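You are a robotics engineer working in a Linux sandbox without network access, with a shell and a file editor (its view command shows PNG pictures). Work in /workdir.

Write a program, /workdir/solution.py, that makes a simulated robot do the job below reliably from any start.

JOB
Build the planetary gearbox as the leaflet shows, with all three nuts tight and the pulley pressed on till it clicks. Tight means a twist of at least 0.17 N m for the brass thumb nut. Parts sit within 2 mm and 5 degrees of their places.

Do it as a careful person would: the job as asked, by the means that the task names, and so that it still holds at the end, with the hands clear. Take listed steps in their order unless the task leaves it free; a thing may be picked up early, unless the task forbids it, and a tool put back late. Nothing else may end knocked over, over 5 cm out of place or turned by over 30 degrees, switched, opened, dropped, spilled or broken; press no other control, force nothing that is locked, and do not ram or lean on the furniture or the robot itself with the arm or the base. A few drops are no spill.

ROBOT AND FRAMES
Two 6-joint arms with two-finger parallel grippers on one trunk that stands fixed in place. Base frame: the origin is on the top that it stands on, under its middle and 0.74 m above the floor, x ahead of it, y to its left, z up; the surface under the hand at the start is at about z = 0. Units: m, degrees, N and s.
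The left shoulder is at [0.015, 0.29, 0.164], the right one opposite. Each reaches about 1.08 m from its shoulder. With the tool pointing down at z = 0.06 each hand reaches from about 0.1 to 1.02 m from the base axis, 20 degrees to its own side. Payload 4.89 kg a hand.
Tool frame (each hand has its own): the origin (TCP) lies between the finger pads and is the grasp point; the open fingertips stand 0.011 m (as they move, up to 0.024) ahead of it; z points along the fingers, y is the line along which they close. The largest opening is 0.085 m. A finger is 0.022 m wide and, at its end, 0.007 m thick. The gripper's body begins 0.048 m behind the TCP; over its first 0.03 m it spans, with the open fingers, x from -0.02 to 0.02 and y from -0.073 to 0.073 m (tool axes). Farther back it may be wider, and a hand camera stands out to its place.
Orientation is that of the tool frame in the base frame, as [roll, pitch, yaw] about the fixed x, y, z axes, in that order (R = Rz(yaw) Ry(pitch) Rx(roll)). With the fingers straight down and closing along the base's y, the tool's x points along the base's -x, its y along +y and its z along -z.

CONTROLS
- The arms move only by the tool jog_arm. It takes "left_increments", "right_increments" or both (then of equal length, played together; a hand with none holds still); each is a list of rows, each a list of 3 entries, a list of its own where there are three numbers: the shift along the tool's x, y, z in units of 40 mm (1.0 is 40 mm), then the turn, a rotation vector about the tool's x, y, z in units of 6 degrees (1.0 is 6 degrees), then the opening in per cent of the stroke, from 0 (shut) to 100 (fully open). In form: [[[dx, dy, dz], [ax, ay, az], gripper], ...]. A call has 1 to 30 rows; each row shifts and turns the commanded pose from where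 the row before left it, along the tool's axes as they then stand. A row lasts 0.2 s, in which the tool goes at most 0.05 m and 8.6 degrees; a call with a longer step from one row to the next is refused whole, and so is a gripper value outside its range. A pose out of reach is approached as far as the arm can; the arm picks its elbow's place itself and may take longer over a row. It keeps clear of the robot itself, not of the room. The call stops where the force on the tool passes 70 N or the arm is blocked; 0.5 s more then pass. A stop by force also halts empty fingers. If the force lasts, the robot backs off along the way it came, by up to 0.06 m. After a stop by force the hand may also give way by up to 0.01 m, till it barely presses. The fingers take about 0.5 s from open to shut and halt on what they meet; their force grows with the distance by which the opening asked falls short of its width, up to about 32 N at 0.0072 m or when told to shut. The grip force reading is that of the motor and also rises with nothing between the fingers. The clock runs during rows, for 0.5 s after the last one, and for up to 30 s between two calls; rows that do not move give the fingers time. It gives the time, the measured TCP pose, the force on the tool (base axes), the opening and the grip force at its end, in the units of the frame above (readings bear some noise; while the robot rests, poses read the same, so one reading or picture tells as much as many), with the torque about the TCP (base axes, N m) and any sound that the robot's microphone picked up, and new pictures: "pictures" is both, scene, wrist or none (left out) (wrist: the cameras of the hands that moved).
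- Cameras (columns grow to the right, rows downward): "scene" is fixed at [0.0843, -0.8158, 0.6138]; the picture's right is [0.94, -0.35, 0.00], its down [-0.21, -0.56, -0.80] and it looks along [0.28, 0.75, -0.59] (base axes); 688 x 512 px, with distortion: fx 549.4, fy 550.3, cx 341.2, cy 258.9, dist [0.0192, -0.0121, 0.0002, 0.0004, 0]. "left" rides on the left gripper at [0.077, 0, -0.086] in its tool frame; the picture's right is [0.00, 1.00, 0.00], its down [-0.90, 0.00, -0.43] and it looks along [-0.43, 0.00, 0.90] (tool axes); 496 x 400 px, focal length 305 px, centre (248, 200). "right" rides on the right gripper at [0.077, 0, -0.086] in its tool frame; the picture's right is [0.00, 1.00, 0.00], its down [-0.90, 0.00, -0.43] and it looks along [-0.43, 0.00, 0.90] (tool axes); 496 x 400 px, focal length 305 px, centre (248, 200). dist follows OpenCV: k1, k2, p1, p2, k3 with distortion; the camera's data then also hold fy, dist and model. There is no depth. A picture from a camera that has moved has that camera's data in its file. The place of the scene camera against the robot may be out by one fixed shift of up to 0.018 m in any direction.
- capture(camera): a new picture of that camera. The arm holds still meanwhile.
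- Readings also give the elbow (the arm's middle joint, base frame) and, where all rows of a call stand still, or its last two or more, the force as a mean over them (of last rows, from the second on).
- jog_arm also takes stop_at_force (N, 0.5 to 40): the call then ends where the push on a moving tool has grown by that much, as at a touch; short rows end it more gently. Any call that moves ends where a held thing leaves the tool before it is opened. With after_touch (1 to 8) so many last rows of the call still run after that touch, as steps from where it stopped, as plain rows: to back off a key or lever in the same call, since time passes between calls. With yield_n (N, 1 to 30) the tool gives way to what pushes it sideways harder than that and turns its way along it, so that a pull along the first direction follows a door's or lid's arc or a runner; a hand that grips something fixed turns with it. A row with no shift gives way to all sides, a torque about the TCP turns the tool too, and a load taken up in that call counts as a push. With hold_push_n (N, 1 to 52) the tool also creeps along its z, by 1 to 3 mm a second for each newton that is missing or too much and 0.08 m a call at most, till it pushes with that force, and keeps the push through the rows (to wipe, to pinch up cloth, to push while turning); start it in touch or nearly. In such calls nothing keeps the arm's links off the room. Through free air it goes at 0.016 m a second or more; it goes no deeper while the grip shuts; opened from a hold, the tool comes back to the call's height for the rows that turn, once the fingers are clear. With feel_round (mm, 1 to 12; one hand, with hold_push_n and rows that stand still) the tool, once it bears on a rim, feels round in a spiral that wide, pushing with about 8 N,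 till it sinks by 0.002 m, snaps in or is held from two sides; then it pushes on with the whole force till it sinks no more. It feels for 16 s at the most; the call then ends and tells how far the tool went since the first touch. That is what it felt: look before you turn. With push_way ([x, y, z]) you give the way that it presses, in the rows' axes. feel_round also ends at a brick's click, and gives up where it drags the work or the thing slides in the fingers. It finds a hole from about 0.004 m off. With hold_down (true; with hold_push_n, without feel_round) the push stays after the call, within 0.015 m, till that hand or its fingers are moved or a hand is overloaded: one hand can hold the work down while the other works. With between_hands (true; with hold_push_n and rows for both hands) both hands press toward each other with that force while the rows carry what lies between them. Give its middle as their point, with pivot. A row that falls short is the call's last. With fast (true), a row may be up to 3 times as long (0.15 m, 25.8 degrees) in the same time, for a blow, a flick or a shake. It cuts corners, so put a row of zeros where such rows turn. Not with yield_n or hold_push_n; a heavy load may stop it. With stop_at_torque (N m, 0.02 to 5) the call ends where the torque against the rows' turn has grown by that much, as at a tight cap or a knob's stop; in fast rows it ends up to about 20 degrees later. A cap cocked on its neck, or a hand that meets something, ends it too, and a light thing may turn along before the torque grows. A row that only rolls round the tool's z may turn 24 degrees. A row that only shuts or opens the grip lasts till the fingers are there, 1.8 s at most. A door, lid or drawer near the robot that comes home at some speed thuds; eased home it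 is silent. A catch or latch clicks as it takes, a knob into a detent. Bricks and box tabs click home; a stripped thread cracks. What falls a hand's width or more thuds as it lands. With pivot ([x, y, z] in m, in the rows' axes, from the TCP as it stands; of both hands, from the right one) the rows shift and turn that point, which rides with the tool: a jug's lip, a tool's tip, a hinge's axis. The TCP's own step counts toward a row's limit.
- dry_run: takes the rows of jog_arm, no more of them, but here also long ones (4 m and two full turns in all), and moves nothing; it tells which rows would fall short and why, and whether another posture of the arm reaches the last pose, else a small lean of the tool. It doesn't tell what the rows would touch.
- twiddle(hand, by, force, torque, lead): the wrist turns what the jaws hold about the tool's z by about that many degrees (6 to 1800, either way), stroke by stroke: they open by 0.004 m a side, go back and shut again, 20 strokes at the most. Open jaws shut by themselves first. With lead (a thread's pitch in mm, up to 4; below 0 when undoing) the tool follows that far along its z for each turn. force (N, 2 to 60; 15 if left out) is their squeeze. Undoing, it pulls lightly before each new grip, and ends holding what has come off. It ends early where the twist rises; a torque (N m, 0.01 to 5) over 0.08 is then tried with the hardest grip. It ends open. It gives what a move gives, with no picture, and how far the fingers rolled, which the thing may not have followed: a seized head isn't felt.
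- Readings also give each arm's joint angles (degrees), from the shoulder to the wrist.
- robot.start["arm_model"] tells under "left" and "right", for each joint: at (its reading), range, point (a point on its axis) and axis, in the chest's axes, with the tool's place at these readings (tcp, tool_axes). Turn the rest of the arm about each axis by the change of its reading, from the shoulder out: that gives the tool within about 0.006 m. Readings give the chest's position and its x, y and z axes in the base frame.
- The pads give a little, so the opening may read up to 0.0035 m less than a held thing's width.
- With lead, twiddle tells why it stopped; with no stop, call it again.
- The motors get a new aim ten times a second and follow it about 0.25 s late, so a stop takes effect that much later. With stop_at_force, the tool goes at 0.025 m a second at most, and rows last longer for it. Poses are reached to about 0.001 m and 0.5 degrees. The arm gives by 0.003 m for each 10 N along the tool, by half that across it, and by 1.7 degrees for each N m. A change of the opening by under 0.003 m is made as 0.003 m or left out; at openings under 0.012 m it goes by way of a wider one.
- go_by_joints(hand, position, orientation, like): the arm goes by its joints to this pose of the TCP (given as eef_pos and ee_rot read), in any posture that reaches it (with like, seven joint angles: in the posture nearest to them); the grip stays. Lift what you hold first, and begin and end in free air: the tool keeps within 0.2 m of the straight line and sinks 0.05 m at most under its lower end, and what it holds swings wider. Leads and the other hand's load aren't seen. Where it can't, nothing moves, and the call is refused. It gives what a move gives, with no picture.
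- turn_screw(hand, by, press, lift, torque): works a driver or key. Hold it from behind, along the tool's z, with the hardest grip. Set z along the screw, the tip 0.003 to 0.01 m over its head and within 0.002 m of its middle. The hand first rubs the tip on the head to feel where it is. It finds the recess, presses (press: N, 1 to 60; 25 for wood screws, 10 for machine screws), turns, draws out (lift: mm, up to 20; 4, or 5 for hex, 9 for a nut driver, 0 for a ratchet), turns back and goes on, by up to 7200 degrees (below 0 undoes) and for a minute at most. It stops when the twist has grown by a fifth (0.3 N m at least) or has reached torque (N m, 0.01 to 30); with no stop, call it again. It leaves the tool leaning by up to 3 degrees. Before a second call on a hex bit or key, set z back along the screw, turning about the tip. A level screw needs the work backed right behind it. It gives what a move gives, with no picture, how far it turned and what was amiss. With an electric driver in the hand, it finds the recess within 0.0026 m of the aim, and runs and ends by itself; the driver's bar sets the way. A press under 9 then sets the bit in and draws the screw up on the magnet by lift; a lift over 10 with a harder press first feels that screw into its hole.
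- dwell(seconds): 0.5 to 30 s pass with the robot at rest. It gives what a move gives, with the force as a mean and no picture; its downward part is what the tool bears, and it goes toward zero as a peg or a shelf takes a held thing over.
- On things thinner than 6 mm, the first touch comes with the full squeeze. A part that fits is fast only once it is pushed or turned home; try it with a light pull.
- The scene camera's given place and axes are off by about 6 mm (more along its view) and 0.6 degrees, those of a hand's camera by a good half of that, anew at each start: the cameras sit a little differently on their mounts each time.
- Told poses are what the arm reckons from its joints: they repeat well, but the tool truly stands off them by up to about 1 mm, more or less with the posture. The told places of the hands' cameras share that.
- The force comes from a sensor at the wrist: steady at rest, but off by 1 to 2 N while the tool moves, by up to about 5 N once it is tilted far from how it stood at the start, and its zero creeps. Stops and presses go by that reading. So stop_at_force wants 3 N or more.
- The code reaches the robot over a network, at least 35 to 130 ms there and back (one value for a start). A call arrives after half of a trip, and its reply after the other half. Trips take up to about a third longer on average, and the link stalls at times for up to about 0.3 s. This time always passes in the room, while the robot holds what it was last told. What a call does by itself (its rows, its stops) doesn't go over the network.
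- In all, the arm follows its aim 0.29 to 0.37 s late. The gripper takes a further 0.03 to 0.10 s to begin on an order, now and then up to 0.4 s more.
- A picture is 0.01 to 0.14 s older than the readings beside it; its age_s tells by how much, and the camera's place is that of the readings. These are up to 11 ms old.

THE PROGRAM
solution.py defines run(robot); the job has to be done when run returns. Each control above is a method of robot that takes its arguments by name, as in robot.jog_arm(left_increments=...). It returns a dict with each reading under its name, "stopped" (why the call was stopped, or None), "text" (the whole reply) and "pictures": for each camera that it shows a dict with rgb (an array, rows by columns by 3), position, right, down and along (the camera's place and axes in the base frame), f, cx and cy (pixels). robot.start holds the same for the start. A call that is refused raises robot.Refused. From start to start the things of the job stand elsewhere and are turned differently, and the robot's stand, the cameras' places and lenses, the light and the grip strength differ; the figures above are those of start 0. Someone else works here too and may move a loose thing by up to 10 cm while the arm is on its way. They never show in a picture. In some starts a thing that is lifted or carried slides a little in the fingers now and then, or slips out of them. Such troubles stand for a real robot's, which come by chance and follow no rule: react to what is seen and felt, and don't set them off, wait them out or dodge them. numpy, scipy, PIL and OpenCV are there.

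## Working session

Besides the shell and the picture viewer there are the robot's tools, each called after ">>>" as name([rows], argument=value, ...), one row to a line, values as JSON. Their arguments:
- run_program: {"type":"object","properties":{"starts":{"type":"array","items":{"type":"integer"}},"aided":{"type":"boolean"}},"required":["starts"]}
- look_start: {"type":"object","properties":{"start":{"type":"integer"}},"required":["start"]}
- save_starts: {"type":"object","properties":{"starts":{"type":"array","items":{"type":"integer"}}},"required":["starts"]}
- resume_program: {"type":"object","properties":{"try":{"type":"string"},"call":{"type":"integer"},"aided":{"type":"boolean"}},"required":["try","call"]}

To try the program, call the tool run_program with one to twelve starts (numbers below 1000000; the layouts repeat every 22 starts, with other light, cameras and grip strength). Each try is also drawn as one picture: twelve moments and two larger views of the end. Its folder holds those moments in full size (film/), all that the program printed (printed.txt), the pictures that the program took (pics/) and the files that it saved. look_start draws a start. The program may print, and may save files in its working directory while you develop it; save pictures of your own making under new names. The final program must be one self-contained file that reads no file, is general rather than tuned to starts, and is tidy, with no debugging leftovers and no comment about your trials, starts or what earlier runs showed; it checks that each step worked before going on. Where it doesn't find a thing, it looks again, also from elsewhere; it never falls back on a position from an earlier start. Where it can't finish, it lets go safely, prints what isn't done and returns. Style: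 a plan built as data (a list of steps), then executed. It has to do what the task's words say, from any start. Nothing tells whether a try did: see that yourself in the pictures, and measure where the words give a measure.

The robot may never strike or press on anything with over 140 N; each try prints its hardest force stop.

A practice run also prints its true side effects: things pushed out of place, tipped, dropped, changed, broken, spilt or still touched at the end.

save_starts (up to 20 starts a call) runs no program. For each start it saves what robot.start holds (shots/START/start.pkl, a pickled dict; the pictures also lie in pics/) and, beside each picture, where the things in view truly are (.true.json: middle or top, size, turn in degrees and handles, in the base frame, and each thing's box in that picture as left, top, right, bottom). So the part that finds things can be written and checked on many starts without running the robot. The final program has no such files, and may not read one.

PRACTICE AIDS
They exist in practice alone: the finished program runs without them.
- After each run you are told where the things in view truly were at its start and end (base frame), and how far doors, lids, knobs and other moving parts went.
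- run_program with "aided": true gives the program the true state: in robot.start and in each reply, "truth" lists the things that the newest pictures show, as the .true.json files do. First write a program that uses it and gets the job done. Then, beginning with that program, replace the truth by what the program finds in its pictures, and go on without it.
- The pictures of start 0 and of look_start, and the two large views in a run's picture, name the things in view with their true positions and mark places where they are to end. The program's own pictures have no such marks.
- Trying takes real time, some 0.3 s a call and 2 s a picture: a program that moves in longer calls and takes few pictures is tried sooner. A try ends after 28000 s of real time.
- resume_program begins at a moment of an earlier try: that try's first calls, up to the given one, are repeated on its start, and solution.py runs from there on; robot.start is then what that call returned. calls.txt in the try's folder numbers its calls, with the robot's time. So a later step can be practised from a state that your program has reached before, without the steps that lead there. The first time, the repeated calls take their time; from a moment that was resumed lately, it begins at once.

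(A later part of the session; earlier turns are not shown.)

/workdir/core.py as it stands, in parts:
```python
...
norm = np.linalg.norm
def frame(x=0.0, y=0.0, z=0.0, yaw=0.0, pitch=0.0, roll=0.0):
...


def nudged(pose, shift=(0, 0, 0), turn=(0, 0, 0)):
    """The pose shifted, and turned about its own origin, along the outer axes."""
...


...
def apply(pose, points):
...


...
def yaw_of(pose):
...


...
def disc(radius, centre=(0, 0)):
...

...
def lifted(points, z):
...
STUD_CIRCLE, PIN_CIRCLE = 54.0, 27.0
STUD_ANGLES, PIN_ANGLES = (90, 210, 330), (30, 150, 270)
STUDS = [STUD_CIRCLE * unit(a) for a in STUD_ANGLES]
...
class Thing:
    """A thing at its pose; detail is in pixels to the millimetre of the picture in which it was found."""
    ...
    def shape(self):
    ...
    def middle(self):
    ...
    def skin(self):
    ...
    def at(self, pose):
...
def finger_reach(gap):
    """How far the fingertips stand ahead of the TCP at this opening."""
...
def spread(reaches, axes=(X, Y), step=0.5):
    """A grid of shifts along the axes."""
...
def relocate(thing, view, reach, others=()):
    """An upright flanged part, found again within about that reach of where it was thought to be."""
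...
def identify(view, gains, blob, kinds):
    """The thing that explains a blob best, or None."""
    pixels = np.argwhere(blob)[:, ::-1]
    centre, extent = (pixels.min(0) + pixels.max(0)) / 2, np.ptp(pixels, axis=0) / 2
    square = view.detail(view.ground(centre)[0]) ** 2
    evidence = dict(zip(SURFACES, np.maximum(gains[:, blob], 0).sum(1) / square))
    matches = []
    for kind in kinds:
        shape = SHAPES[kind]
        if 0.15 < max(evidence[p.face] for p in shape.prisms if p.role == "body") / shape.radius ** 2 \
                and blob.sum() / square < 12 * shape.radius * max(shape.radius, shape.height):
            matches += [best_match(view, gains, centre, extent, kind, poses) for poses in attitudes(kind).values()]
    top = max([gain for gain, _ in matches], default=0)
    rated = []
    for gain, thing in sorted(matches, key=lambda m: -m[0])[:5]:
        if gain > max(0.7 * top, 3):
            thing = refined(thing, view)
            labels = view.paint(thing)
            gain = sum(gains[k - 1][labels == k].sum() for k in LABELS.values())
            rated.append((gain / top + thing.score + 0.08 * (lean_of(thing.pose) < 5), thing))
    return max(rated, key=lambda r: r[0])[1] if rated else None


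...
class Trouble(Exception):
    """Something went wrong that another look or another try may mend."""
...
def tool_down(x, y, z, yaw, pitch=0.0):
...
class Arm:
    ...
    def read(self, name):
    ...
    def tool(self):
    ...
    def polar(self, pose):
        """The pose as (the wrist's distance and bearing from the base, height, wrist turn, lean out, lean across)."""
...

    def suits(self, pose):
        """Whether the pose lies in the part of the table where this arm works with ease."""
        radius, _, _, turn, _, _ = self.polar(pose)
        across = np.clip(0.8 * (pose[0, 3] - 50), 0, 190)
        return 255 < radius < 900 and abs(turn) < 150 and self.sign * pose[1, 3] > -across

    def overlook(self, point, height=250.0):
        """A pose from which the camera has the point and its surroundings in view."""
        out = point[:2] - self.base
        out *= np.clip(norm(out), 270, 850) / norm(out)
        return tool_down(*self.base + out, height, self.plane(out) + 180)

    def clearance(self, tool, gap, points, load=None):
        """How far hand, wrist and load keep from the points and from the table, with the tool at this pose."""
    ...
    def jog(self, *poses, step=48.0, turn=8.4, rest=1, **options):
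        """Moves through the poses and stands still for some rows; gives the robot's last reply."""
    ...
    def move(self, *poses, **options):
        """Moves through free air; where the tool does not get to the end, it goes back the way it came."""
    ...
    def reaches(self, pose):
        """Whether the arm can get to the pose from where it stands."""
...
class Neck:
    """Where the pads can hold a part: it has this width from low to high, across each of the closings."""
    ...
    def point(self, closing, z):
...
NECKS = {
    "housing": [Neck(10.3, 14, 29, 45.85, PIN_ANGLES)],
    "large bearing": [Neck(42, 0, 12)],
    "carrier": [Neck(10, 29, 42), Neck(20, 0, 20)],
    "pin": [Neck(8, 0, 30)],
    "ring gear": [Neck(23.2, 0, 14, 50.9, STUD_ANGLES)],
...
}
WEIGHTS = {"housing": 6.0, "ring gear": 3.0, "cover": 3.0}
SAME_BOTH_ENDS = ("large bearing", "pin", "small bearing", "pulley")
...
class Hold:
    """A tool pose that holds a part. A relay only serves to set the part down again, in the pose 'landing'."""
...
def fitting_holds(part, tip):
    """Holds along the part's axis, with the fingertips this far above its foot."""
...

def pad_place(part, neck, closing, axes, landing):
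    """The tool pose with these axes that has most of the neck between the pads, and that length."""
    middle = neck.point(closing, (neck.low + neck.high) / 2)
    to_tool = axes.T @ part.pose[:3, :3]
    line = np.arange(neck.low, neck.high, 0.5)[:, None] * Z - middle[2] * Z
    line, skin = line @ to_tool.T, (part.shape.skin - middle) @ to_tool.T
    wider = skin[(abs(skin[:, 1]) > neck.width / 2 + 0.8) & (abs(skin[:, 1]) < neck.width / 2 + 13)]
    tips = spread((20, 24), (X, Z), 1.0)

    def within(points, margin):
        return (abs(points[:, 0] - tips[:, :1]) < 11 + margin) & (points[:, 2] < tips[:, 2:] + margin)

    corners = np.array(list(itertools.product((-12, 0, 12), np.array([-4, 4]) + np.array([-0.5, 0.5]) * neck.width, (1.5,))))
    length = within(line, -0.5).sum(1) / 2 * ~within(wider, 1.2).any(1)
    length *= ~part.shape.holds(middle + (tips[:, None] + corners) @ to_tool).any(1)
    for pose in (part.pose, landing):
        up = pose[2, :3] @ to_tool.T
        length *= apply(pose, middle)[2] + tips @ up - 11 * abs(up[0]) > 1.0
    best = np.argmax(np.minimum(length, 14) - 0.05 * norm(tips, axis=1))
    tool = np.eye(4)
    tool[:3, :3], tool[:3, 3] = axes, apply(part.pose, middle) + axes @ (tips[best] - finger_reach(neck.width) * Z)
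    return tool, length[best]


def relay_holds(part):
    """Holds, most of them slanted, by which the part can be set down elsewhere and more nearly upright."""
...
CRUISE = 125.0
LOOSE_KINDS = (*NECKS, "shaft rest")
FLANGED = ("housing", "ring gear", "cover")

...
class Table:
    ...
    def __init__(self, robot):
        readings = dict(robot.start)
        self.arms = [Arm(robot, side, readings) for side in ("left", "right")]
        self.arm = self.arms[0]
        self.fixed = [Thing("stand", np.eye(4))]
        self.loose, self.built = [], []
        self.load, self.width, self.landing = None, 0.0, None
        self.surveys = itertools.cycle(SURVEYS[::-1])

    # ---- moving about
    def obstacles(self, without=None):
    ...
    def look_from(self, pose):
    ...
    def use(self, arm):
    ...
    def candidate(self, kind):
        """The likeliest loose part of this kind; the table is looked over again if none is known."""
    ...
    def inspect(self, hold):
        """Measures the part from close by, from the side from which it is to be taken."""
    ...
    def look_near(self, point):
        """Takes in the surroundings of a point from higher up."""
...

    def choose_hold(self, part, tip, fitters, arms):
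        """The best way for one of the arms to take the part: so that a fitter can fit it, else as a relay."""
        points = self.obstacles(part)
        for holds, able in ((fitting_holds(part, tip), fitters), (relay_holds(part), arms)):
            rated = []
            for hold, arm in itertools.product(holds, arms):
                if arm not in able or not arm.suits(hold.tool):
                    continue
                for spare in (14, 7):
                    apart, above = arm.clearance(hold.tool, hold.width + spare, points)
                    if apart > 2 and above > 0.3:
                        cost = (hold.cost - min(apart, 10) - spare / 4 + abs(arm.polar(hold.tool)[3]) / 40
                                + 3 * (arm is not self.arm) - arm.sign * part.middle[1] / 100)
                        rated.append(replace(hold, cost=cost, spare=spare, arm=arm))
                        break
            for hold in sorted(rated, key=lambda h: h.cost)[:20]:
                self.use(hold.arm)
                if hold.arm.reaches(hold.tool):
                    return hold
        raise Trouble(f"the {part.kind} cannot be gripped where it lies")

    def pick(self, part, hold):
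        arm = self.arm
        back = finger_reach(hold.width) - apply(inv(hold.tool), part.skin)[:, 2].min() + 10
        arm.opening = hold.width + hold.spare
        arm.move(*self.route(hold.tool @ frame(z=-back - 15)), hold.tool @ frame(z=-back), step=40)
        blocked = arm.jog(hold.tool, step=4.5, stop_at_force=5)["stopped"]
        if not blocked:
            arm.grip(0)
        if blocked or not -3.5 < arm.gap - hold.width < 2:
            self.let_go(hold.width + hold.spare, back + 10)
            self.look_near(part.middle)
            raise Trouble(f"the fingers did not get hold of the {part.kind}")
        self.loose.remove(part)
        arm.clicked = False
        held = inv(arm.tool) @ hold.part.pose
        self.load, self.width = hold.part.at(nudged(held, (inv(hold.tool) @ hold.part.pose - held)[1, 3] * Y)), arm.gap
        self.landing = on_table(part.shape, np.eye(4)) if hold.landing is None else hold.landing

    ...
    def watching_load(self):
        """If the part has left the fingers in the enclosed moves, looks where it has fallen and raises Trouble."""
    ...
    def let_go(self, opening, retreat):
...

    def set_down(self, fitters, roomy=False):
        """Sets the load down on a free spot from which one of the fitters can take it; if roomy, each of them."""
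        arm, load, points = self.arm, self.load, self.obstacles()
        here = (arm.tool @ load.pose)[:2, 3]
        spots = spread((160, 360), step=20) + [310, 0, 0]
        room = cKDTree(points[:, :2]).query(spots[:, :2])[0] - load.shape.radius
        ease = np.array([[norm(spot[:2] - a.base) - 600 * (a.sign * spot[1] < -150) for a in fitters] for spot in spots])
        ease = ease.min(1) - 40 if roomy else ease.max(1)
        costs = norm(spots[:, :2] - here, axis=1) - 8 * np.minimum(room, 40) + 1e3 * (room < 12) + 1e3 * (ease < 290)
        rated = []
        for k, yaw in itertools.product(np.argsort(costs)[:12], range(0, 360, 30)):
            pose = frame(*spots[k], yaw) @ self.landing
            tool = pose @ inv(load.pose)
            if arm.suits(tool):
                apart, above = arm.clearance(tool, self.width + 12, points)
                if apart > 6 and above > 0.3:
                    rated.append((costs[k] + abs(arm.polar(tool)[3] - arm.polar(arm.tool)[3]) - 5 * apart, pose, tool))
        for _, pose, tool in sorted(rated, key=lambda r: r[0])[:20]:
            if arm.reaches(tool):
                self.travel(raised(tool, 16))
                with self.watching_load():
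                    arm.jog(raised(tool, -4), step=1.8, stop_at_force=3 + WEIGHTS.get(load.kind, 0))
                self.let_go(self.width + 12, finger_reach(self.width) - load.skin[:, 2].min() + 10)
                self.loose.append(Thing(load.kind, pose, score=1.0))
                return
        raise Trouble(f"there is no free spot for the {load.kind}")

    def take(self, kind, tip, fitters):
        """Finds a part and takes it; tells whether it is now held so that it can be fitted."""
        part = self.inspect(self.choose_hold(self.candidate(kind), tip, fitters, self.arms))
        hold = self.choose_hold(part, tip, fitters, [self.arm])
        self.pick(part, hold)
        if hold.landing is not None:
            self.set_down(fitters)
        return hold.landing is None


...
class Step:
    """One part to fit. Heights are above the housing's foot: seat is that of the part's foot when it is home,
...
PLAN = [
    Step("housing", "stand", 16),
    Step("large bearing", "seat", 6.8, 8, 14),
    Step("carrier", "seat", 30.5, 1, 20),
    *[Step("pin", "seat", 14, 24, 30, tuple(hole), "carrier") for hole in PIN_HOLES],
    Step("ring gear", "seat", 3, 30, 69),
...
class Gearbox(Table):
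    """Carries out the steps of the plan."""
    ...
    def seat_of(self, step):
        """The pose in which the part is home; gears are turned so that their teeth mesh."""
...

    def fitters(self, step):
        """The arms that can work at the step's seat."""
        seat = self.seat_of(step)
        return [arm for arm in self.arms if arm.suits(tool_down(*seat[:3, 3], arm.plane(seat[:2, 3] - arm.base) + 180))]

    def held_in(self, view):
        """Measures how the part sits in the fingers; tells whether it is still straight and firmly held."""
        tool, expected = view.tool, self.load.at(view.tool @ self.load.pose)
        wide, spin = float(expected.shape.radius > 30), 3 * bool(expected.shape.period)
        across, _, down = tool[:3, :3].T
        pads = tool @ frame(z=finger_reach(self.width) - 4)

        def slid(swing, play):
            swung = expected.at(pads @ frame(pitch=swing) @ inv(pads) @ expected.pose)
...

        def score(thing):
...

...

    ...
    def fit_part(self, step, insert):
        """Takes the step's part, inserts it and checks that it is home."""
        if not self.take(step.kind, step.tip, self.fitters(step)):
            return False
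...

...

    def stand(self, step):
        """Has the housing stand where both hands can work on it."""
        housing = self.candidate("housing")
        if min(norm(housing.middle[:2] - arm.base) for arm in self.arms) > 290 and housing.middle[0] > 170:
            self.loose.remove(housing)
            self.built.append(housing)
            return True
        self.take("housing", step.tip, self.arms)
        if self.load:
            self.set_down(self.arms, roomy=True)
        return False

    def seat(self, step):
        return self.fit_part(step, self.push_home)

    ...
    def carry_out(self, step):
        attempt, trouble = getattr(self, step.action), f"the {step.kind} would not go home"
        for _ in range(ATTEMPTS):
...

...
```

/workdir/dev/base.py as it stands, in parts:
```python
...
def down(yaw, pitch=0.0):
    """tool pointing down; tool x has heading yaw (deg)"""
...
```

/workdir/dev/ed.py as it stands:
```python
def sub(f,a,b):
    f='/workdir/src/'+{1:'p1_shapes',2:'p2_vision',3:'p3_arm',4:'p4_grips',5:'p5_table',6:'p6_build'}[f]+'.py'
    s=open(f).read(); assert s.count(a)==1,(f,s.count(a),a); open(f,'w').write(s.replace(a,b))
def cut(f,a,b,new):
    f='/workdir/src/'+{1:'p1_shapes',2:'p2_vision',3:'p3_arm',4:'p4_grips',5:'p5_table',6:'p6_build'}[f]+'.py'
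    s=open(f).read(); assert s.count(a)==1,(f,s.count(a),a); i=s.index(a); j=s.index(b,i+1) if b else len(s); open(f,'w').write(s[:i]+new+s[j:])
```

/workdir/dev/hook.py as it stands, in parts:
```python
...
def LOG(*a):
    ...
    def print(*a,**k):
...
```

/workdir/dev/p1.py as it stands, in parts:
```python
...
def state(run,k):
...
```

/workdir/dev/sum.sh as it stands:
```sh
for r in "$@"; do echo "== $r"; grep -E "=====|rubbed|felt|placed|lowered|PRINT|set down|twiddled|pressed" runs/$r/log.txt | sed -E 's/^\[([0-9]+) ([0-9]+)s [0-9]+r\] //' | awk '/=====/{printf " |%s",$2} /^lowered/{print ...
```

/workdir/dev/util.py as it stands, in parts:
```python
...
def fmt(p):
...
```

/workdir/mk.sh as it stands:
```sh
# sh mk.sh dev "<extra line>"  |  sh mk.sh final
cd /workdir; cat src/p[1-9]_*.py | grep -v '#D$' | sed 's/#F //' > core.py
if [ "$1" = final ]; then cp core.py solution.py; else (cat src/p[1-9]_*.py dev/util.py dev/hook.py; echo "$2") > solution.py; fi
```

```bash
cd /workdir/dev && python - <<'E'
from ed import *
cut(3,"    def suits(self, pose):","    def overlook(",'''    def ease(self, places):
        """How far the places lie inside the part of the table where this arm can work straight down."""
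        return np.minimum(322 - abs(norm(places[..., :2] - self.base, axis=-1) - 577), self.own_side(places))

    def own_side(self, places):
        """How far the places lie short of those at which the arm would come up against the stand."""
        return 0.75 * (np.clip(0.8 * (places[..., 0] - 50), 0, 190) + self.sign * places[..., 1])

    def suits(self, pose):
        """Whether this arm takes the pose with ease."""
        radius, _, _, turn, _, _ = self.polar(pose)
        return 255 < radius < 900 and abs(turn) < 150 and self.own_side(pose[:3, 3]) > 0

''')
sub(4,'WEIGHTS = {"housing": 6.0, "ring gear"','WEIGHTS = {"ring gear"')
sub(5,"        self.load, self.width, self.landing = None, 0.0, None\n","        self.load, self.width, self.landing = None, 0.0, None\n        self.kept_free = np.empty((0, 3))\n")
cut(5,"    def choose_hold(self","    def pick(self",'''    def best_hold(self, part, holds, arms):
        """The best of the holds that one of the arms can take, or None; that arm is then the one in use."""
        points, rated = self.obstacles(part), []
        for hold, arm in itertools.product(holds if arms else (), arms):
            for spare in (14, 7) if arm.suits(hold.tool) else ():
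                apart, above = arm.clearance(hold.tool, hold.width + spare, points)
                if apart > 2 and above > 0.3:
                    cost = (hold.cost - min(apart, 10) - spare / 4 + abs(arm.polar(hold.tool)[3]) / 40
                            + 3 * (arm is not self.arm) - arm.sign * part.middle[1] / 100)
                    rated.append(replace(hold, cost=cost, spare=spare, arm=arm))
                    break
        for hold in sorted(rated, key=lambda h: h.cost)[:20]:
            self.use(hold.arm)
            if hold.arm.reaches(hold.tool):
                return hold
        return None

    def choose_hold(self, part, tip, fitters, arms):
        """The best way for one of the arms to take the part: so that a fitter can fit it, else as a relay."""
        hold = (self.best_hold(part, fitting_holds(part, tip), [arm for arm in arms if arm in fitters])
                or self.best_hold(part, relay_holds(part), arms))
        if hold is None:
            raise Trouble(f"the {part.kind} cannot be gripped where it lies")
        return hold

''')
cut(5,"    def set_down(self","        rated = []\n        for k, yaw",'''    def set_down(self, fitters):
        """Sets the load down on a free spot from which one of the fitters can take it."""
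        arm, load, points = self.arm, self.load, self.obstacles()
        away = norm((SPOTS - (arm.tool @ load.pose)[:3, 3])[:, :2], axis=1)
        room = cKDTree(np.vstack([points, self.kept_free])[:, :2]).query(SPOTS[:, :2])[0] - load.shape.radius
        ease = np.minimum(np.max([a.ease(SPOTS) for a in fitters], axis=0), arm.own_side(SPOTS))
        costs = away - 8 * np.minimum(room, 40) + 1e3 * (room < 12) + 1e3 * (ease < 20) + 300 * (away < 35)
''')
sub(5,"frame(*spots[k], yaw) @ self.landing","frame(*SPOTS[k], yaw) @ self.landing")
sub(5,"FLANGED = (","SPOTS = spread((160, 360), step=20) + [310, 0, 0]\nFLANGED = (")
cut(5,"    def take(self, kind",None,'''    def take(self, part, tip, fitters):
        """Takes a part; tells whether it is now held so that it can be fitted."""
        part = self.inspect(self.choose_hold(part, tip, fitters, self.arms))
        hold = self.choose_hold(part, tip, fitters, [self.arm])
        LOG("hold", self.arm.side, fmt(hold.tool), hold.width, hold.spare, "relay" if hold.landing is not None else "direct", "part", fmt(part.pose))  #D
        self.pick(part, hold)
        if hold.landing is not None:
            self.set_down(fitters or self.arms)
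        return hold.landing is None

    def lane_for(self, part, goals):
        """Points along the straight way by which the part can slide to one of the goals with the fewest other
        parts in its way, and those parts."""
        rated = []
        for goal in goals:
            lane = np.linspace(part.pose[:3, 3], goal, 20)
            tree, here = cKDTree(lane[:, :2]), part.middle[:2]
            met = [thing for thing in self.fixed + self.loose if thing is not part and (
                tree.query(thing.skin[:, :2])[0] < np.minimum(norm(thing.skin[:, :2] - here, axis=1) - 1, part.shape.radius + 12)).any()]
            if all(thing.kind in NECKS for thing in met):
                rated.append((norm(goal[:2] - here) + 150 * len(met), lane, met))
        if not rated:
            raise Trouble(f"there is no way to a free spot for the {part.kind}")
        return min(rated, key=lambda r: r[0])[1:]

    def slide(self, part, goals):
        """Draws a part that is too heavy to carry to one of the goals, or takes one part out of its way."""
        lane, met = self.lane_for(part, goals)
        LOG("lane", lane[[0, -1]].round().tolist(), [(t.kind, t.middle.round().tolist()) for t in met])  #D
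        self.kept_free = np.vstack([lifted(disc(part.shape.radius + 5, point[:2]), 0) for point in lane])
        if met:
            self.take(met[0], 0, [])
            return
        way = (lane[-1] - lane[0]) / norm(lane[-1] - lane[0])

        def hold_on(thing, arms):
            hold = self.best_hold(thing, [h for h in relay_holds(thing) if abs(h.tool[:3, 1] @ way) > 0.8], arms)
            if hold is None:
                raise Trouble(f"the {part.kind} cannot be gripped where it lies")
            return hold

        seen = self.inspect(hold_on(part, self.arms))
        self.pick(seen, hold_on(seen, [self.arm]))
        with self.watching_load():
            self.arm.move(nudged(self.arm.tool, lane[-1] - lane[0]), step=8)
        LOG("slid", fmt(self.arm.tool @ self.load.pose), self.arm.read("wrist_force"))  #D
        self.loose.append(self.load.at(self.arm.tool @ self.load.pose))
        self.let_go(self.width + 14, 70)
        self.kept_free = np.empty((0, 3))
        self.inspect(replace(hold_on(self.loose[-1], [self.arm])))

''')
sub(5,"""        self.loose.append(self.load.at(self.arm.tool @ self.load.pose))
        self.let_go(self.width + 14, 70)
        self.kept_free = np.empty((0, 3))
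        self.inspect(replace(hold_on(self.loose[-1], [self.arm])))
""","""        self.loose.append(Thing(part.kind, nudged(seen.pose, lane[-1] - lane[0])))
        self.let_go(self.width + 14, 70)
        self.kept_free = np.empty((0, 3))
        self.look_near(lane[-1])
""")
cut(6,"    def fitters(self, step):","    def held_in(",'''    def fitters(self, step):
        """The arms that can work at the step's seat."""
        return [arm for arm in self.arms if arm.ease(self.seat_of(step)[:3, 3]) > 5]

''')
sub(6,"self.take(step.kind, step.tip, self.fitters(step))","self.take(self.candidate(step.kind), step.tip, self.fitters(step))")
cut(6,"    def stand(self, step):","    def seat(self",'''    def stand(self, step):
        """Has the housing stand where a hand can reach all of its seats."""
        def margin(places):
            return np.minimum(np.max([arm.ease(places) for arm in self.arms], axis=0) - 60, places[..., 0] - 160)

        housing = self.candidate(step.kind)
        if margin(housing.middle) < 0:
            self.slide(housing, SPOTS[margin(SPOTS) > 15])
            return False
        self.loose.remove(housing)
        self.built.append(housing)
        return True

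''')
sub(6,'Step("housing", "stand", 16)','Step("housing", "stand")')
sub(6,'f"the {step.kind} would not go home"','f"no attempt with the {step.kind} worked"')
E
cd /workdir && sh mk.sh dev "STOP=2" && cat > dev/x1.py <<'E'
from p1 import *
class R: pass
r=R(); r.start=pickle.load(open('/workdir/shots/8/start.pkl','rb')); g=Gearbox(r)
S=state('017_start8',0); g.fixed,g.loose=S['fixed'],S['loose']
print([(t.kind,t.middle[:2].round().tolist(),round(float(t.score),2)) for t in g.loose])
def margin(places): return np.minimum(np.max([arm.ease(places) for arm in g.arms], axis=0) - 60, places[..., 0] - 160)
h=g.candidate('housing'); t=time.time(); lane,met=g.lane_for(h,SPOTS[margin(SPOTS)>15]); print(lane[-1],[(m.kind,m.middle) for m in met],time.time()-t)
print([round(float(margin(np.array(p)))) for p in ((400,-26),(181,-50),(177,-74),(273,147),(239,51),(118,229))])
E
cd dev && python x1.py
```

```text
[('planet gear', [371.0, 91.0], 0.67), ('shaft rest', [309.0, 171.0], 0.85), ('large bearing', [230.0, 17.0], 0.87), ('planet gear', [368.0, -67.0], 0.63), ('thumb nut', [293.0, -16.0], 0.79), ('pin', [480.0, 235.0], 0.64), ('housing', [118.0, 230.0], 0.69), ('carrier', [204.0, 110.0], 0.68), ('thumb nut', [309.0, -131.0], 0.75), ('pin', [112.0, 123.0], 0.48), ('pin', [336.0, 288.0], 0.61), ('cover', [441.0, -398.0], 0.72), ('pulley', [461.0, -240.0], 0.81), ('sun gear', [467.0, -90.0], 0.45), ('small bearing', [238.0, -185.0], 0.77), ('ring gear', [107.0, -107.0], 0.63), ('planet gear', [376.0, 196.0], 0.41), ('thumb nut', [314.0, -183.0], 0.69)]
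[210. 120.   0.] [('carrier', array([203.80188303, 109.52210435,  21.        ])), ('pin', array([112.35725805, 122.66554851,  15.        ]))] 1.2746086120605469
[102, 21, 17, 31, 79, -115]
```

>>> run_program(starts=[8,30,52], aided=true)

```text
start 8: the program ran to its end; ended at 158 s after 42 calls; force stops 0; side effects: none; picture: runs/018_start8/film.png
truly, at the start (base frame, m): gearbox housing middle [0.113, 0.229, 0.034], turned 86.0 degrees; large bearing middle [0.232, 0.016, 0.006], turned -143.0 degrees; planet carrier middle [0.207, 0.103, 0.021], turned 17.0 degrees; planet pin middle [0.482, 0.235, 0.015], turned -107.0 degrees; planet gear middle [0.373, 0.09, 0.011], turned 30.0 degrees; planet pin middle [0.337, 0.289, 0.015], turned 68.0 degrees; planet gear middle [0.373, 0.196, 0.011], turned -70.0 degrees; planet pin middle [0.113, 0.121, 0.015], turned 52.0 degrees; planet gear middle [0.372, -0.067, 0.011], turned 102.0 degrees; ring gear middle [0.112, -0.106, 0.007], turned -79.0 degrees; sun gear middle [0.465, -0.09, 0.03], turned 8.0 degrees; gearbox cover middle [0.443, -0.403, 0.014], turned -172.0 degrees; small bearing middle [0.237, -0.186, 0.005], turned -111.0 degrees; brass thumb nut middle [0.295, -0.017, 0.007], turned 109.0 degrees; brass thumb nut middle [0.313, -0.182, 0.007], turned 32.0 degrees; brass thumb nut middle [0.312, -0.132, 0.007], turned -63.0 degrees
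truly, at the end (base frame, m): gearbox housing middle [0.113, 0.229, 0.034], turned 86.0 degrees; large bearing middle [0.232, 0.016, 0.006], turned -143.0 degrees; planet carrier middle [0.415, 0.175, 0.021], turned 47.0 degrees; planet pin middle [0.482, 0.235, 0.015], turned -107.0 degrees; planet gear middle [0.373, 0.09, 0.011], turned 30.0 degrees; planet pin middle [0.337, 0.289, 0.015], turned 68.0 degrees; planet gear middle [0.373, 0.196, 0.011], turned -70.0 degrees; planet pin middle [0.171, -0.02, 0.015], turned 52.0 degrees; planet gear middle [0.372, -0.067, 0.011], turned 102.0 degrees; ring gear middle [0.112, -0.106, 0.007], turned -79.0 degrees; sun gear middle [0.465, -0.09, 0.03], turned 8.0 degrees; gearbox cover middle [0.443, -0.403, 0.014], turned -172.0 degrees; small bearing middle [0.237, -0.186, 0.005], turned -111.0 degrees; brass thumb nut middle [0.295, -0.017, 0.007], turned 109.0 degrees; brass thumb nut middle [0.313, -0.182, 0.007], turned 32.0 degrees; brass thumb nut middle [0.312, -0.132, 0.007], turned -63.0 degrees
housing: the housing cannot be gripped where it lies; trying again
housing: the housing cannot be gripped where it lies; trying again
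housing: the housing cannot be gripped where it lies; trying again
housing: the housing cannot be gripped where it lies; trying again
housing: the housing cannot be gripped where it lies; trying again
housing: the housing cannot be gripped where it lies; trying again
housing: the housing cannot be gripped where it lies; trying again
housing: the housing cannot be gripped where it lies; trying again
housing: the housing cannot be gripped where it lies; trying again
housing: the housing cannot be gripped where it lies; trying again
Stopped: the housing cannot be gripped where it lies. Not done: housing, large bearing, carrier, pin, pin, pin, ring gear, planet gear, planet gear, planet gear, sun gear, cover, thumb nut, thumb nut, thumb nut, small bearing, pulley, pulley.

start 30: the program ran to its end; ended at 167 s after 45 calls; force stops 0; side effects: none; picture: runs/018_start30/film.png
truly, at the start (base frame, m): gearbox housing middle [0.113, 0.229, 0.034], turned 86.0 degrees; large bearing middle [0.232, 0.016, 0.006], turned -143.0 degrees; planet carrier middle [0.207, 0.103, 0.021], turned 17.0 degrees; planet pin middle [0.482, 0.235, 0.015], turned -107.0 degrees; planet gear middle [0.373, 0.09, 0.011], turned 30.0 degrees; planet pin middle [0.337, 0.289, 0.015], turned 68.0 degrees; planet gear middle [0.373, 0.196, 0.011], turned -70.0 degrees; planet pin middle [0.113, 0.121, 0.015], turned 52.0 degrees; planet gear middle [0.372, -0.067, 0.011], turned 102.0 degrees; ring gear middle [0.112, -0.106, 0.007], turned -79.0 degrees; sun gear middle [0.465, -0.09, 0.03], turned 8.0 degrees; gearbox cover middle [0.443, -0.403, 0.014], turned -172.0 degrees; small bearing middle [0.237, -0.186, 0.005], turned -111.0 degrees; brass thumb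 nut middle [0.295, -0.017, 0.007], turned 109.0 degrees; brass thumb nut middle [0.313, -0.182, 0.007], turned 32.0 degrees; brass thumb nut middle [0.312, -0.132, 0.007], turned -63.0 degrees
truly, at the end (base frame, m): gearbox housing middle [0.113, 0.229, 0.034], turned 86.0 degrees; large bearing middle [0.232, 0.016, 0.006], turned -143.0 degrees; planet carrier middle [0.415, 0.176, 0.021], turned 47.0 degrees; planet pin middle [0.482, 0.235, 0.015], turned -107.0 degrees; planet gear middle [0.373, 0.09, 0.011], turned 30.0 degrees; planet pin middle [0.337, 0.289, 0.015], turned 68.0 degrees; planet gear middle [0.373, 0.196, 0.011], turned -70.0 degrees; planet pin middle [0.17, -0.021, 0.015], turned 53.0 degrees; planet gear middle [0.372, -0.067, 0.011], turned 102.0 degrees; ring gear middle [0.112, -0.106, 0.007], turned -79.0 degrees; sun gear middle [0.465, -0.09, 0.03], turned 8.0 degrees; gearbox cover middle [0.443, -0.403, 0.014], turned -172.0 degrees; small bearing middle [0.237, -0.186, 0.005], turned -111.0 degrees; brass thumb nut middle [0.295, -0.017, 0.007], turned 109.0 degrees; brass thumb nut middle [0.313, -0.182, 0.007], turned 32.0 degrees; brass thumb nut middle [0.312, -0.132, 0.007], turned -63.0 degrees
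housing: the pin is not where it was; trying again
housing: the housing cannot be gripped where it lies; trying again
housing: the housing cannot be gripped where it lies; trying again
housing: the housing cannot be gripped where it lies; trying again
housing: the housing cannot be gripped where it lies; trying again
housing: the housing cannot be gripped where it lies; trying again
housing: the housing cannot be gripped where it lies; trying again
housing: the housing cannot be gripped where it lies; trying again
housing: the housing cannot be gripped where it lies; trying again
housing: the housing cannot be gripped where it lies; trying again
Stopped: the housing cannot be gripped where it lies. Not done: housing, large bearing, carrier, pin, pin, pin, ring gear, planet gear, planet gear, planet gear, sun gear, cover, thumb nut, thumb nut, thumb nut, small bearing, pulley, pulley.

start 52: the program ran to its end; ended at 159 s after 42 calls; force stops 0; side effects: none; picture: runs/018_start52/film.png
truly, at the start (base frame, m): gearbox housing middle [0.113, 0.229, 0.034], turned 86.0 degrees; large bearing middle [0.232, 0.016, 0.006], turned -143.0 degrees; planet carrier middle [0.207, 0.103, 0.021], turned 17.0 degrees; planet pin middle [0.482, 0.235, 0.015], turned -107.0 degrees; planet gear middle [0.373, 0.09, 0.011], turned 30.0 degrees; planet pin middle [0.337, 0.289, 0.015], turned 68.0 degrees; planet gear middle [0.373, 0.196, 0.011], turned -70.0 degrees; planet pin middle [0.113, 0.121, 0.015], turned 52.0 degrees; planet gear middle [0.372, -0.067, 0.011], turned 102.0 degrees; ring gear middle [0.112, -0.106, 0.007], turned -79.0 degrees; sun gear middle [0.465, -0.09, 0.03], turned 8.0 degrees; gearbox cover middle [0.443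, -0.403, 0.014], turned -172.0 degrees; small bearing middle [0.237, -0.186, 0.005], turned -111.0 degrees; brass thumb nut middle [0.295, -0.017, 0.007], turned 109.0 degrees; brass thumb nut middle [0.313, -0.182, 0.007], turned 32.0 degrees; brass thumb nut middle [0.312, -0.132, 0.007], turned -63.0 degrees
truly, at the end (base frame, m): gearbox housing middle [0.113, 0.229, 0.034], turned 86.0 degrees; large bearing middle [0.232, 0.016, 0.006], turned -143.0 degrees; planet carrier middle [0.415, 0.175, 0.021], turned 47.0 degrees; planet pin middle [0.482, 0.235, 0.015], turned -107.0 degrees; planet gear middle [0.373, 0.09, 0.011], turned 30.0 degrees; planet pin middle [0.337, 0.289, 0.015], turned 68.0 degrees; planet gear middle [0.373, 0.196, 0.011], turned -70.0 degrees; planet pin middle [0.17, -0.021, 0.015], turned 53.0 degrees; planet gear middle [0.372, -0.067, 0.011], turned 102.0 degrees; ring gear middle [0.112, -0.106, 0.007], turned -79.0 degrees; sun gear middle [0.465, -0.09, 0.03], turned 8.0 degrees; gearbox cover middle [0.443, -0.403, 0.014], turned -172.0 degrees; small bearing middle [0.237, -0.186, 0.005], turned -111.0 degrees; brass thumb nut middle [0.295, -0.017, 0.007], turned 109.0 degrees; brass thumb nut middle [0.313, -0.182, 0.007], turned 32.0 degrees; brass thumb nut middle [0.312, -0.132, 0.007], turned -63.0 degrees
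housing: the housing cannot be gripped where it lies; trying again
housing: the housing cannot be gripped where it lies; trying again
housing: the housing cannot be gripped where it lies; trying again
housing: the housing cannot be gripped where it lies; trying again
housing: the housing cannot be gripped where it lies; trying again
housing: the housing cannot be gripped where it lies; trying again
housing: the housing cannot be gripped where it lies; trying again
housing: the housing cannot be gripped where it lies; trying again
housing: the housing cannot be gripped where it lies; trying again
housing: the housing cannot be gripped where it lies; trying again
Stopped: the housing cannot be gripped where it lies. Not done: housing, large bearing, carrier, pin, pin, pin, ring gear, planet gear, planet gear, planet gear, sun gear, cover, thumb nut, thumb nut, thumb nut, small bearing, pulley, pulley.
```

```bash
cd /workdir/dev && python - <<'E'
from ed import *
sub(4,'''    "housing": [Neck(10.3, 14, 29, 45.85, PIN_ANGLES)],
''','')
sub(4,"def pad_place(",'''def towing_holds(housing, way):
    """Holds on the stud that leads when the housing is drawn that way."""
    stud = max(apply(housing.pose, lifted(STUDS, 46)), key=lambda point: point @ way)
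    for yaw, lean in itertools.product(range(0, 360, 30), range(-30, 31, 15)):
        yield Hold(housing, tool_down(*stud, yaw, lean) @ frame(z=8 - finger_reach(5.6)), 5.6, abs(lean) / 10)


def pad_place(''')
sub(5,'LOOSE_KINDS = (*NECKS, "shaft rest")','LOOSE_KINDS = ("housing", *NECKS, "shaft rest")')
cut(5,"    def best_hold(self","    def pick(self",'''    def best_hold(self, part, *choices):
        """The best hold of the first of the choices, as (holds, arms), that has one; its arm is then in use."""
        points = self.obstacles(part)
        for holds, arms in choices:
            rated = []
            for hold, arm in itertools.product(holds if arms else (), arms):
                for spare in (14, 7) if arm.suits(hold.tool) else ():
                    apart, above = arm.clearance(hold.tool, hold.width + spare, points)
                    if apart > 2 and above > 0.3:
                        cost = (hold.cost - min(apart, 10) - spare / 4 + abs(arm.polar(hold.tool)[3]) / 40
                                + 3 * (arm is not self.arm) - arm.sign * part.middle[1] / 100)
                        rated.append(replace(hold, cost=cost, spare=spare, arm=arm))
                        break
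            for hold in sorted(rated, key=lambda h: h.cost)[:20]:
                self.use(hold.arm)
                if hold.arm.reaches(hold.tool):
                    return hold
        raise Trouble(f"the {part.kind} cannot be gripped where it lies")

    def choose_hold(self, part, tip, fitters, arms):
        """The best way for one of the arms to take the part: so that a fitter can fit it, else as a relay."""
        return self.best_hold(part, (fitting_holds(part, tip), [arm for arm in arms if arm in fitters]),
                              (relay_holds(part), arms))

''')
cut(5,"    def slide(self, part, goals):",None,'''    def tow(self, housing, goals):
        """Draws the housing, which is too heavy to carry, to one of the goals, or takes one part out of its way."""
        lane, met = self.lane_for(housing, goals)
        LOG("lane", lane[[0, -1]].round().tolist(), [(t.kind, t.middle.round().tolist()) for t in met])  #D
        if met:
            self.kept_free = np.vstack([lifted(disc(housing.shape.radius + 5, point[:2]), 0) for point in lane])
            self.take(met[0], 0, [])
            return
        way = (lane[-1] - lane[0]) / norm(lane[-1] - lane[0])
        housing = self.inspect(self.best_hold(housing, (towing_holds(housing, way), self.arms)))
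        self.pick(housing, self.best_hold(housing, (towing_holds(housing, way), [self.arm])))
        stud = apply(self.arm.tool, [0, 0, finger_reach(self.width) - 8])
        self.load, self.kept_free = None, np.empty((0, 3))
        self.loose.append(Thing(housing.kind, nudged(housing.pose, lane[-1] - lane[0])))
        try:
            self.arm.move(nudged(self.arm.tool, (lane[-1] + STUD_CIRCLE * way - stud) * [1, 1, 0]), step=8)
            LOG("towed", fmt(self.arm.tool), self.arm.read("wrist_force"))  #D
        finally:
            self.let_go(self.width + 14, 60)
        self.look_near(lane[-1])

''')
sub(6,"self.slide(housing,","self.tow(housing,")
E
cd /workdir && sh mk.sh dev "STOP=2"
```

```text
(no output)
```

>>> run_program(starts=[8,30], aided=true)

```text
start 8: the program ran to its end; ended at 201 s after 68 calls; force stops 0; side effects: none; picture: runs/019_start8/film.png
truly, at the start (base frame, m): gearbox housing middle [0.113, 0.229, 0.034], turned 86.0 degrees; large bearing middle [0.232, 0.016, 0.006], turned -143.0 degrees; planet carrier middle [0.207, 0.103, 0.021], turned 17.0 degrees; planet pin middle [0.482, 0.235, 0.015], turned -107.0 degrees; planet gear middle [0.373, 0.09, 0.011], turned 30.0 degrees; planet pin middle [0.337, 0.289, 0.015], turned 68.0 degrees; planet gear middle [0.373, 0.196, 0.011], turned -70.0 degrees; planet pin middle [0.113, 0.121, 0.015], turned 52.0 degrees; planet gear middle [0.372, -0.067, 0.011], turned 102.0 degrees; ring gear middle [0.112, -0.106, 0.007], turned -79.0 degrees; sun gear middle [0.465, -0.09, 0.03], turned 8.0 degrees; gearbox cover middle [0.443, -0.403, 0.014], turned -172.0 degrees; small bearing middle [0.237, -0.186, 0.005], turned -111.0 degrees; brass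 thumb nut middle [0.295, -0.017, 0.007], turned 109.0 degrees; brass thumb nut middle [0.313, -0.182, 0.007], turned 32.0 degrees; brass thumb nut middle [0.312, -0.132, 0.007], turned -63.0 degrees
truly, at the end (base frame, m): gearbox housing middle [0.197, 0.124, 0.034], turned 101.0 degrees; large bearing middle [0.203, 0.125, 0.014], turned -139.0 degrees; planet carrier middle [0.416, 0.175, 0.021], turned 47.0 degrees; planet pin middle [0.482, 0.235, 0.015], turned -107.0 degrees; planet gear middle [0.373, 0.09, 0.011], turned 30.0 degrees; planet pin middle [0.337, 0.289, 0.015], turned 68.0 degrees; planet gear middle [0.373, 0.196, 0.011], turned -70.0 degrees; planet pin middle [0.17, -0.021, 0.015], turned 53.0 degrees; planet gear middle [0.372, -0.067, 0.011], turned 102.0 degrees; ring gear middle [0.112, -0.106, 0.007], turned -79.0 degrees; sun gear middle [0.465, -0.09, 0.03], turned 8.0 degrees; gearbox cover middle [0.443, -0.403, 0.014], turned -172.0 degrees; small bearing middle [0.237, -0.186, 0.005], turned -111.0 degrees; brass thumb nut middle [0.295, -0.017, 0.007], turned 109.0 degrees; brass thumb nut middle [0.313, -0.182, 0.007], turned 32.0 degrees; brass thumb nut middle [0.312, -0.132, 0.007], turned -63.0 degrees
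Stopped: dev stop. Not done: carrier, pin, pin, pin, ring gear, planet gear, planet gear, planet gear, sun gear, cover, thumb nut, thumb nut, thumb nut, small bearing, pulley, pulley.

start 30: the program ran to its end; ended at 211 s after 70 calls; force stops 0; side effects: none; picture: runs/019_start30/film.png
truly, at the start (base frame, m): gearbox housing middle [0.113, 0.229, 0.034], turned 86.0 degrees; large bearing middle [0.232, 0.016, 0.006], turned -143.0 degrees; planet carrier middle [0.207, 0.103, 0.021], turned 17.0 degrees; planet pin middle [0.482, 0.235, 0.015], turned -107.0 degrees; planet gear middle [0.373, 0.09, 0.011], turned 30.0 degrees; planet pin middle [0.337, 0.289, 0.015], turned 68.0 degrees; planet gear middle [0.373, 0.196, 0.011], turned -70.0 degrees; planet pin middle [0.113, 0.121, 0.015], turned 52.0 degrees; planet gear middle [0.372, -0.067, 0.011], turned 102.0 degrees; ring gear middle [0.112, -0.106, 0.007], turned -79.0 degrees; sun gear middle [0.465, -0.09, 0.03], turned 8.0 degrees; gearbox cover middle [0.443, -0.403, 0.014], turned -172.0 degrees; small bearing middle [0.237, -0.186, 0.005], turned -111.0 degrees; brass thumb nut middle [0.295, -0.017, 0.007], turned 109.0 degrees; brass thumb nut middle [0.313, -0.182, 0.007], turned 32.0 degrees; brass thumb nut middle [0.312, -0.132, 0.007], turned -63.0 degrees
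truly, at the end (base frame, m): gearbox housing middle [0.193, 0.122, 0.034], turned 103.0 degrees; large bearing middle [0.198, 0.123, 0.014], turned -138.0 degrees; planet carrier middle [0.415, 0.175, 0.021], turned 47.0 degrees; planet pin middle [0.482, 0.235, 0.015], turned -107.0 degrees; planet gear middle [0.373, 0.09, 0.011], turned 30.0 degrees; planet pin middle [0.337, 0.289, 0.015], turned 68.0 degrees; planet gear middle [0.373, 0.196, 0.011], turned -70.0 degrees; planet pin middle [0.17, -0.021, 0.015], turned 52.0 degrees; planet gear middle [0.372, -0.067, 0.011], turned 102.0 degrees; ring gear middle [0.112, -0.106, 0.007], turned -79.0 degrees; sun gear middle [0.465, -0.09, 0.03], turned 8.0 degrees; gearbox cover middle [0.443, -0.403, 0.014], turned -172.0 degrees; small bearing middle [0.237, -0.186, 0.005], turned -111.0 degrees; brass thumb nut middle [0.295, -0.017, 0.007], turned 109.0 degrees; brass thumb nut middle [0.313, -0.182, 0.007], turned 32.0 degrees; brass thumb nut middle [0.312, -0.132, 0.007], turned -63.0 degrees
housing: the pin is not where it was; trying again
Stopped: dev stop. Not done: carrier, pin, pin, pin, ring gear, planet gear, planet gear, planet gear, sun gear, cover, thumb nut, thumb nut, thumb nut, small bearing, pulley, pulley.
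```

```bash
cd /workdir && grep -hE "lane|towed|grip|hold" runs/019_start*/log.txt | cut -c1-200
```

```text
[19 76s 51r] found [('planet gear', '(372.60 89.78 0.00 | r0.0 p0.0 y6.3)', np.float64(0.59)), ('planet gear', '(373.12 196.40 0.00 | r0.0 p0.0 y2.2)', np.float64(0.58)), ('pin', '(481.63 234.83 0.00 
[19 76s 54r] found [('shaft rest', '(310.33 169.70 0.00 | r0.0 p0.0 y89.8)', np.float64(0.78)), ('large bearing', '(231.88 15.88 0.00 | r0.0 p0.0 y0.4)', np.float64(0.82)), ('planet gear', '(370.58 -6
[19 76s 57r] found [('housing', '(118.66 228.66 0.00 | r0.0 p0.0 y85.5)', np.float64(0.64)), ('shaft rest', '(310.56 168.72 0.00 | r0.0 p0.0 y89.8)', np.float64(0.72)), ('carrier', '(204.91 108.79 0.0
[19 76s 58r] found [('cover', '(443.28 -397.27 0.00 | r0.0 p0.0 y67.9)', np.float64(0.79)), ('planet gear', '(370.52 -67.58 0.00 | r0.0 p0.0 y5.7)', np.float64(0.54)), ('pulley', '(461.76 -239.58 0.00
[19 76s 60r] found [('cover', '(443.31 -396.62 0.00 | r0.0 p0.0 y68.1)', np.float64(0.79)), ('large bearing', '(231.45 15.72 0.00 | r0.0 p0.0 y0.7)', np.float64(0.77)), ('small bearing', '(237.54 -186
[19 76s 63r] found [('ring gear', '(105.92 -107.20 0.00 | r0.0 p0.0 y41.0)', np.float64(0.66)), ('carrier', '(204.25 110.30 0.00 | r0.0 p0.0 y17.4)', np.float64(0.66)), ('large bearing', '(231.72 16.7
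[19 76s 65r] lane [[119.0, 229.0, 0.0], [210.0, 120.0, 0.0]] [('pin', [113.0, 122.0, 15.0]), ('carrier', [204.0, 110.0, 21.0])]
[22 103s 78r] found [('shaft rest', '(310.11 169.20 -0.00 | r0.0 p0.0 y89.8)', np.float64(0.72)), ('carrier', '(204.84 109.03 0.00 | r0.0 p0.0 y17.0)', np.float64(0.6)), ('planet gear', '(372.40 194.7
[22 103s 79r] lane [[119.0, 229.0, 0.0], [210.0, 120.0, 0.0]] [('carrier', [204.0, 110.0, 21.0]), ('pin', [113.0, 122.0, 15.0])]
[25 110s 88r] hold left (205.26 109.62 56.20 | r0.0 p0.0 y137.1) 10 14 relay part (205.26 109.62 0.00 | r0.0 p0.0 y17.1)
[28 119s 91r] grip 9.9 30.4 err (0.11 -0.27 -0.40 | r0.1 p-0.3 y-0.5) None
[33 128s 98r] lane [[119.0, 229.0, 0.0], [210.0, 120.0, 0.0]] [('pin', [113.0, 122.0, 15.0])]
[36 134s 102r] hold left (113.16 122.15 39.68 | r0.0 p0.0 y120.1) 8 14 relay part (113.16 122.15 -0.00 | r0.0 p0.0 y0.1)
[39 140s 105r] grip 7.9 30.5 err (0.33 -0.46 -0.32 | r0.0 p0.0 y-0.3) None
[44 148s 111r] lane [[119.0, 229.0, 0.0], [210.0, 120.0, 0.0]] []
[50 161s 118r] grip 5.6 29.8 err (-0.95 0.45 -0.18 | r0.2 p0.0 y-0.2) None
[51 165s 120r] towed (246.50 77.60 59.20 | r0.0 p-15.4 y150.2) [-2.9  4.3  0.3]
[54 171s 127r] found [('carrier', '(410.80 178.06 0.00 | r0.0 p0.0 y47.0)', np.float64(0.59)), ('ring gear', '(104.94 -106.79 0.00 | r0.0 p0.0 y40.4)', np.float64(0.63)), ('large bearing', '(232.03 15
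[57 177s 131r] hold left (232.22 15.73 29.31 | r0.0 p0.0 y133.1) 42 14 direct part (232.22 15.73 0.00 | r0.0 p0.0 y-1.9)
[60 184s 134r] grip 41.6 30.4 err (-0.86 -0.29 0.01 | r0.2 p0.4 y0.0) None
[69 206s 151r] PRINT Stopped: dev stop. Not done: carrier, pin, pin, pin, ring gear, planet gear, planet gear, planet gear, sun gear, cover, thumb nut, thumb nut, thumb nut, small bearing, pulley, pul
[19 76s 49r] found [('planet gear', '(374.31 89.08 0.00 | r0.0 p0.0 y6.7)', np.float64(0.67)), ('planet gear', '(373.38 195.39 0.00 | r0.0 p0.0 y2.8)', np.float64(0.69)), ('pin', '(481.22 235.31 -0.00
[19 76s 52r] found [('shaft rest', '(310.47 170.30 0.00 | r0.0 p0.0 y90.5)', np.float64(0.84)), ('large bearing', '(234.14 15.64 0.00 | r0.0 p0.0 y-1.3)', np.float64(0.87)), ('planet gear', '(373.68 -
[19 76s 55r] found [('housing', '(117.76 228.83 0.00 | r0.0 p0.0 y86.4)', np.float64(0.69)), ('shaft rest', '(310.15 171.57 0.00 | r0.0 p0.0 y90.5)', np.float64(0.8)), ('carrier', '(205.54 110.17 0.00
[19 76s 57r] found [('cover', '(442.55 -397.51 -0.00 | r0.0 p0.0 y67.9)', np.float64(0.72)), ('planet gear', '(371.10 -67.52 -0.00 | r0.0 p0.0 y5.1)', np.float64(0.5)), ('pulley', '(461.33 -239.80 0.0
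[19 76s 59r] found [('cover', '(442.76 -396.94 0.00 | r0.0 p0.0 y67.6)', np.float64(0.74)), ('large bearing', '(231.99 16.41 0.00 | r0.0 p0.0 y0.4)', np.float64(0.74)), ('small bearing', '(237.48 -185
[19 76s 62r] found [('ring gear', '(105.81 -106.61 0.00 | r0.0 p0.0 y40.7)', np.float64(0.62)), ('carrier', '(205.07 110.56 0.00 | r0.0 p0.0 y17.3)', np.float64(0.61)), ('large bearing', '(231.95 16.7
[19 76s 63r] lane [[118.0, 229.0, 0.0], [210.0, 120.0, 0.0]] [('carrier', [206.0, 110.0, 21.0]), ('pin', [114.0, 122.0, 15.0])]
[21 100s 76r] found [('carrier', '(204.78 109.79 0.00 | r0.0 p0.0 y17.8)', np.float64(0.75)), ('large bearing', '(232.72 16.34 0.00 | r0.0 p0.0 y0.5)', np.float64(0.8)), ('planet gear', '(371.99 197.8
[22 100s 79r] hold left (204.78 109.79 56.20 | r0.0 p0.0 y137.8) 10 14 relay part (204.78 109.79 0.00 | r0.0 p0.0 y17.8)
[25 108s 81r] grip 10.0 38.6 err (-0.20 1.14 0.20 | r0.1 p-0.1 y0.3) None
[30 118s 89r] lane [[118.0, 229.0, 0.0], [210.0, 120.0, 0.0]] [('pin', [114.0, 122.0, 15.0])]
[33 123s 93r] hold left (112.87 122.27 39.68 | r0.0 p0.0 y120.1) 8 14 relay part (112.87 122.27 0.00 | r0.0 p0.0 y0.1)
[36 129s 95r] grip 8.0 39.0 err (0.63 0.97 -0.02 | r-0.2 p-0.1 y0.1) None
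[41 138s 102r] lane [[118.0, 229.0, 0.0], [210.0, 120.0, 0.0]] []
[47 150s 108r] grip 5.6 38.2 err (0.09 0.32 -0.63 | r0.1 p-0.3 y0.1) None
[48 154s 111r] towed (247.80 79.50 59.70 | r-0.2 p-15.0 y149.9) [-2.3  2.9 -0.6]
[51 160s 117r] found [('carrier', '(410.33 180.35 0.00 | r0.0 p0.0 y47.9)', np.float64(0.69)), ('large bearing', '(233.23 15.83 0.00 | r0.0 p0.0 y-0.1)', np.float64(0.82)), ('planet gear', '(372.07 19
[53 166s 120r] found [('large bearing', '(232.06 15.98 0.00 | r0.0 p0.0 y-2.6)', np.float64(0.86)), ('planet gear', '(371.98 90.93 0.00 | r0.0 p0.0 y6.6)', np.float64(0.62)), ('thumb nut', '(295.33 -1
[54 166s 121r] hold left (232.06 15.98 29.31 | r0.0 p0.0 y132.4) 42 14 direct part (232.06 15.98 0.00 | r0.0 p0.0 y-2.6)
[57 172s 123r] grip 41.6 38.7 err (0.46 -0.61 0.21 | r0.0 p0.0 y0.1) None
[67 196s 143r] PRINT Stopped: dev stop. Not done: carrier, pin, pin, pin, ring gear, planet gear, planet gear, planet gear, sun gear, cover, thumb nut, thumb nut, thumb nut, small bearing, pulley, pul
```

```bash
cd /workdir/dev && python - <<'E'
from ed import *
cut(5,"        stud = apply(self.arm.tool, [0, 0, finger_reach",None,'''        arm, pads = self.arm, [0, 0, finger_reach(self.width) - 8]
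        self.load, self.kept_free = None, np.empty((0, 3))
        arm.jog(nudged(arm.tool, (lane[-1] + STUD_CIRCLE * way - apply(arm.tool, pads)) * [1, 1, 0]), step=8)
        housing = housing.at(frame(*(apply(arm.tool, pads) - STUD_CIRCLE * way)[:2], 0, yaw_of(housing.pose)))
        self.loose.append(housing)
        self.let_go(self.width + 14, 60)
        self.loose[-1] = relocate(housing, self.look_from(arm.overlook(housing.middle)), 40)
        LOG("towed", fmt(housing.pose), fmt(self.loose[-1].pose), self.loose[-1].score)  #D

''')
E
cd /workdir && cat >> dev/hook.py <<'E'
def QUICK():
    PLAN[12:15]=[replace(s,action='seat',seat=67.8,entry=70) for s in PLAN[12:15]]
E
sh mk.sh dev "QUICK()"
```

```text
(no output)
```

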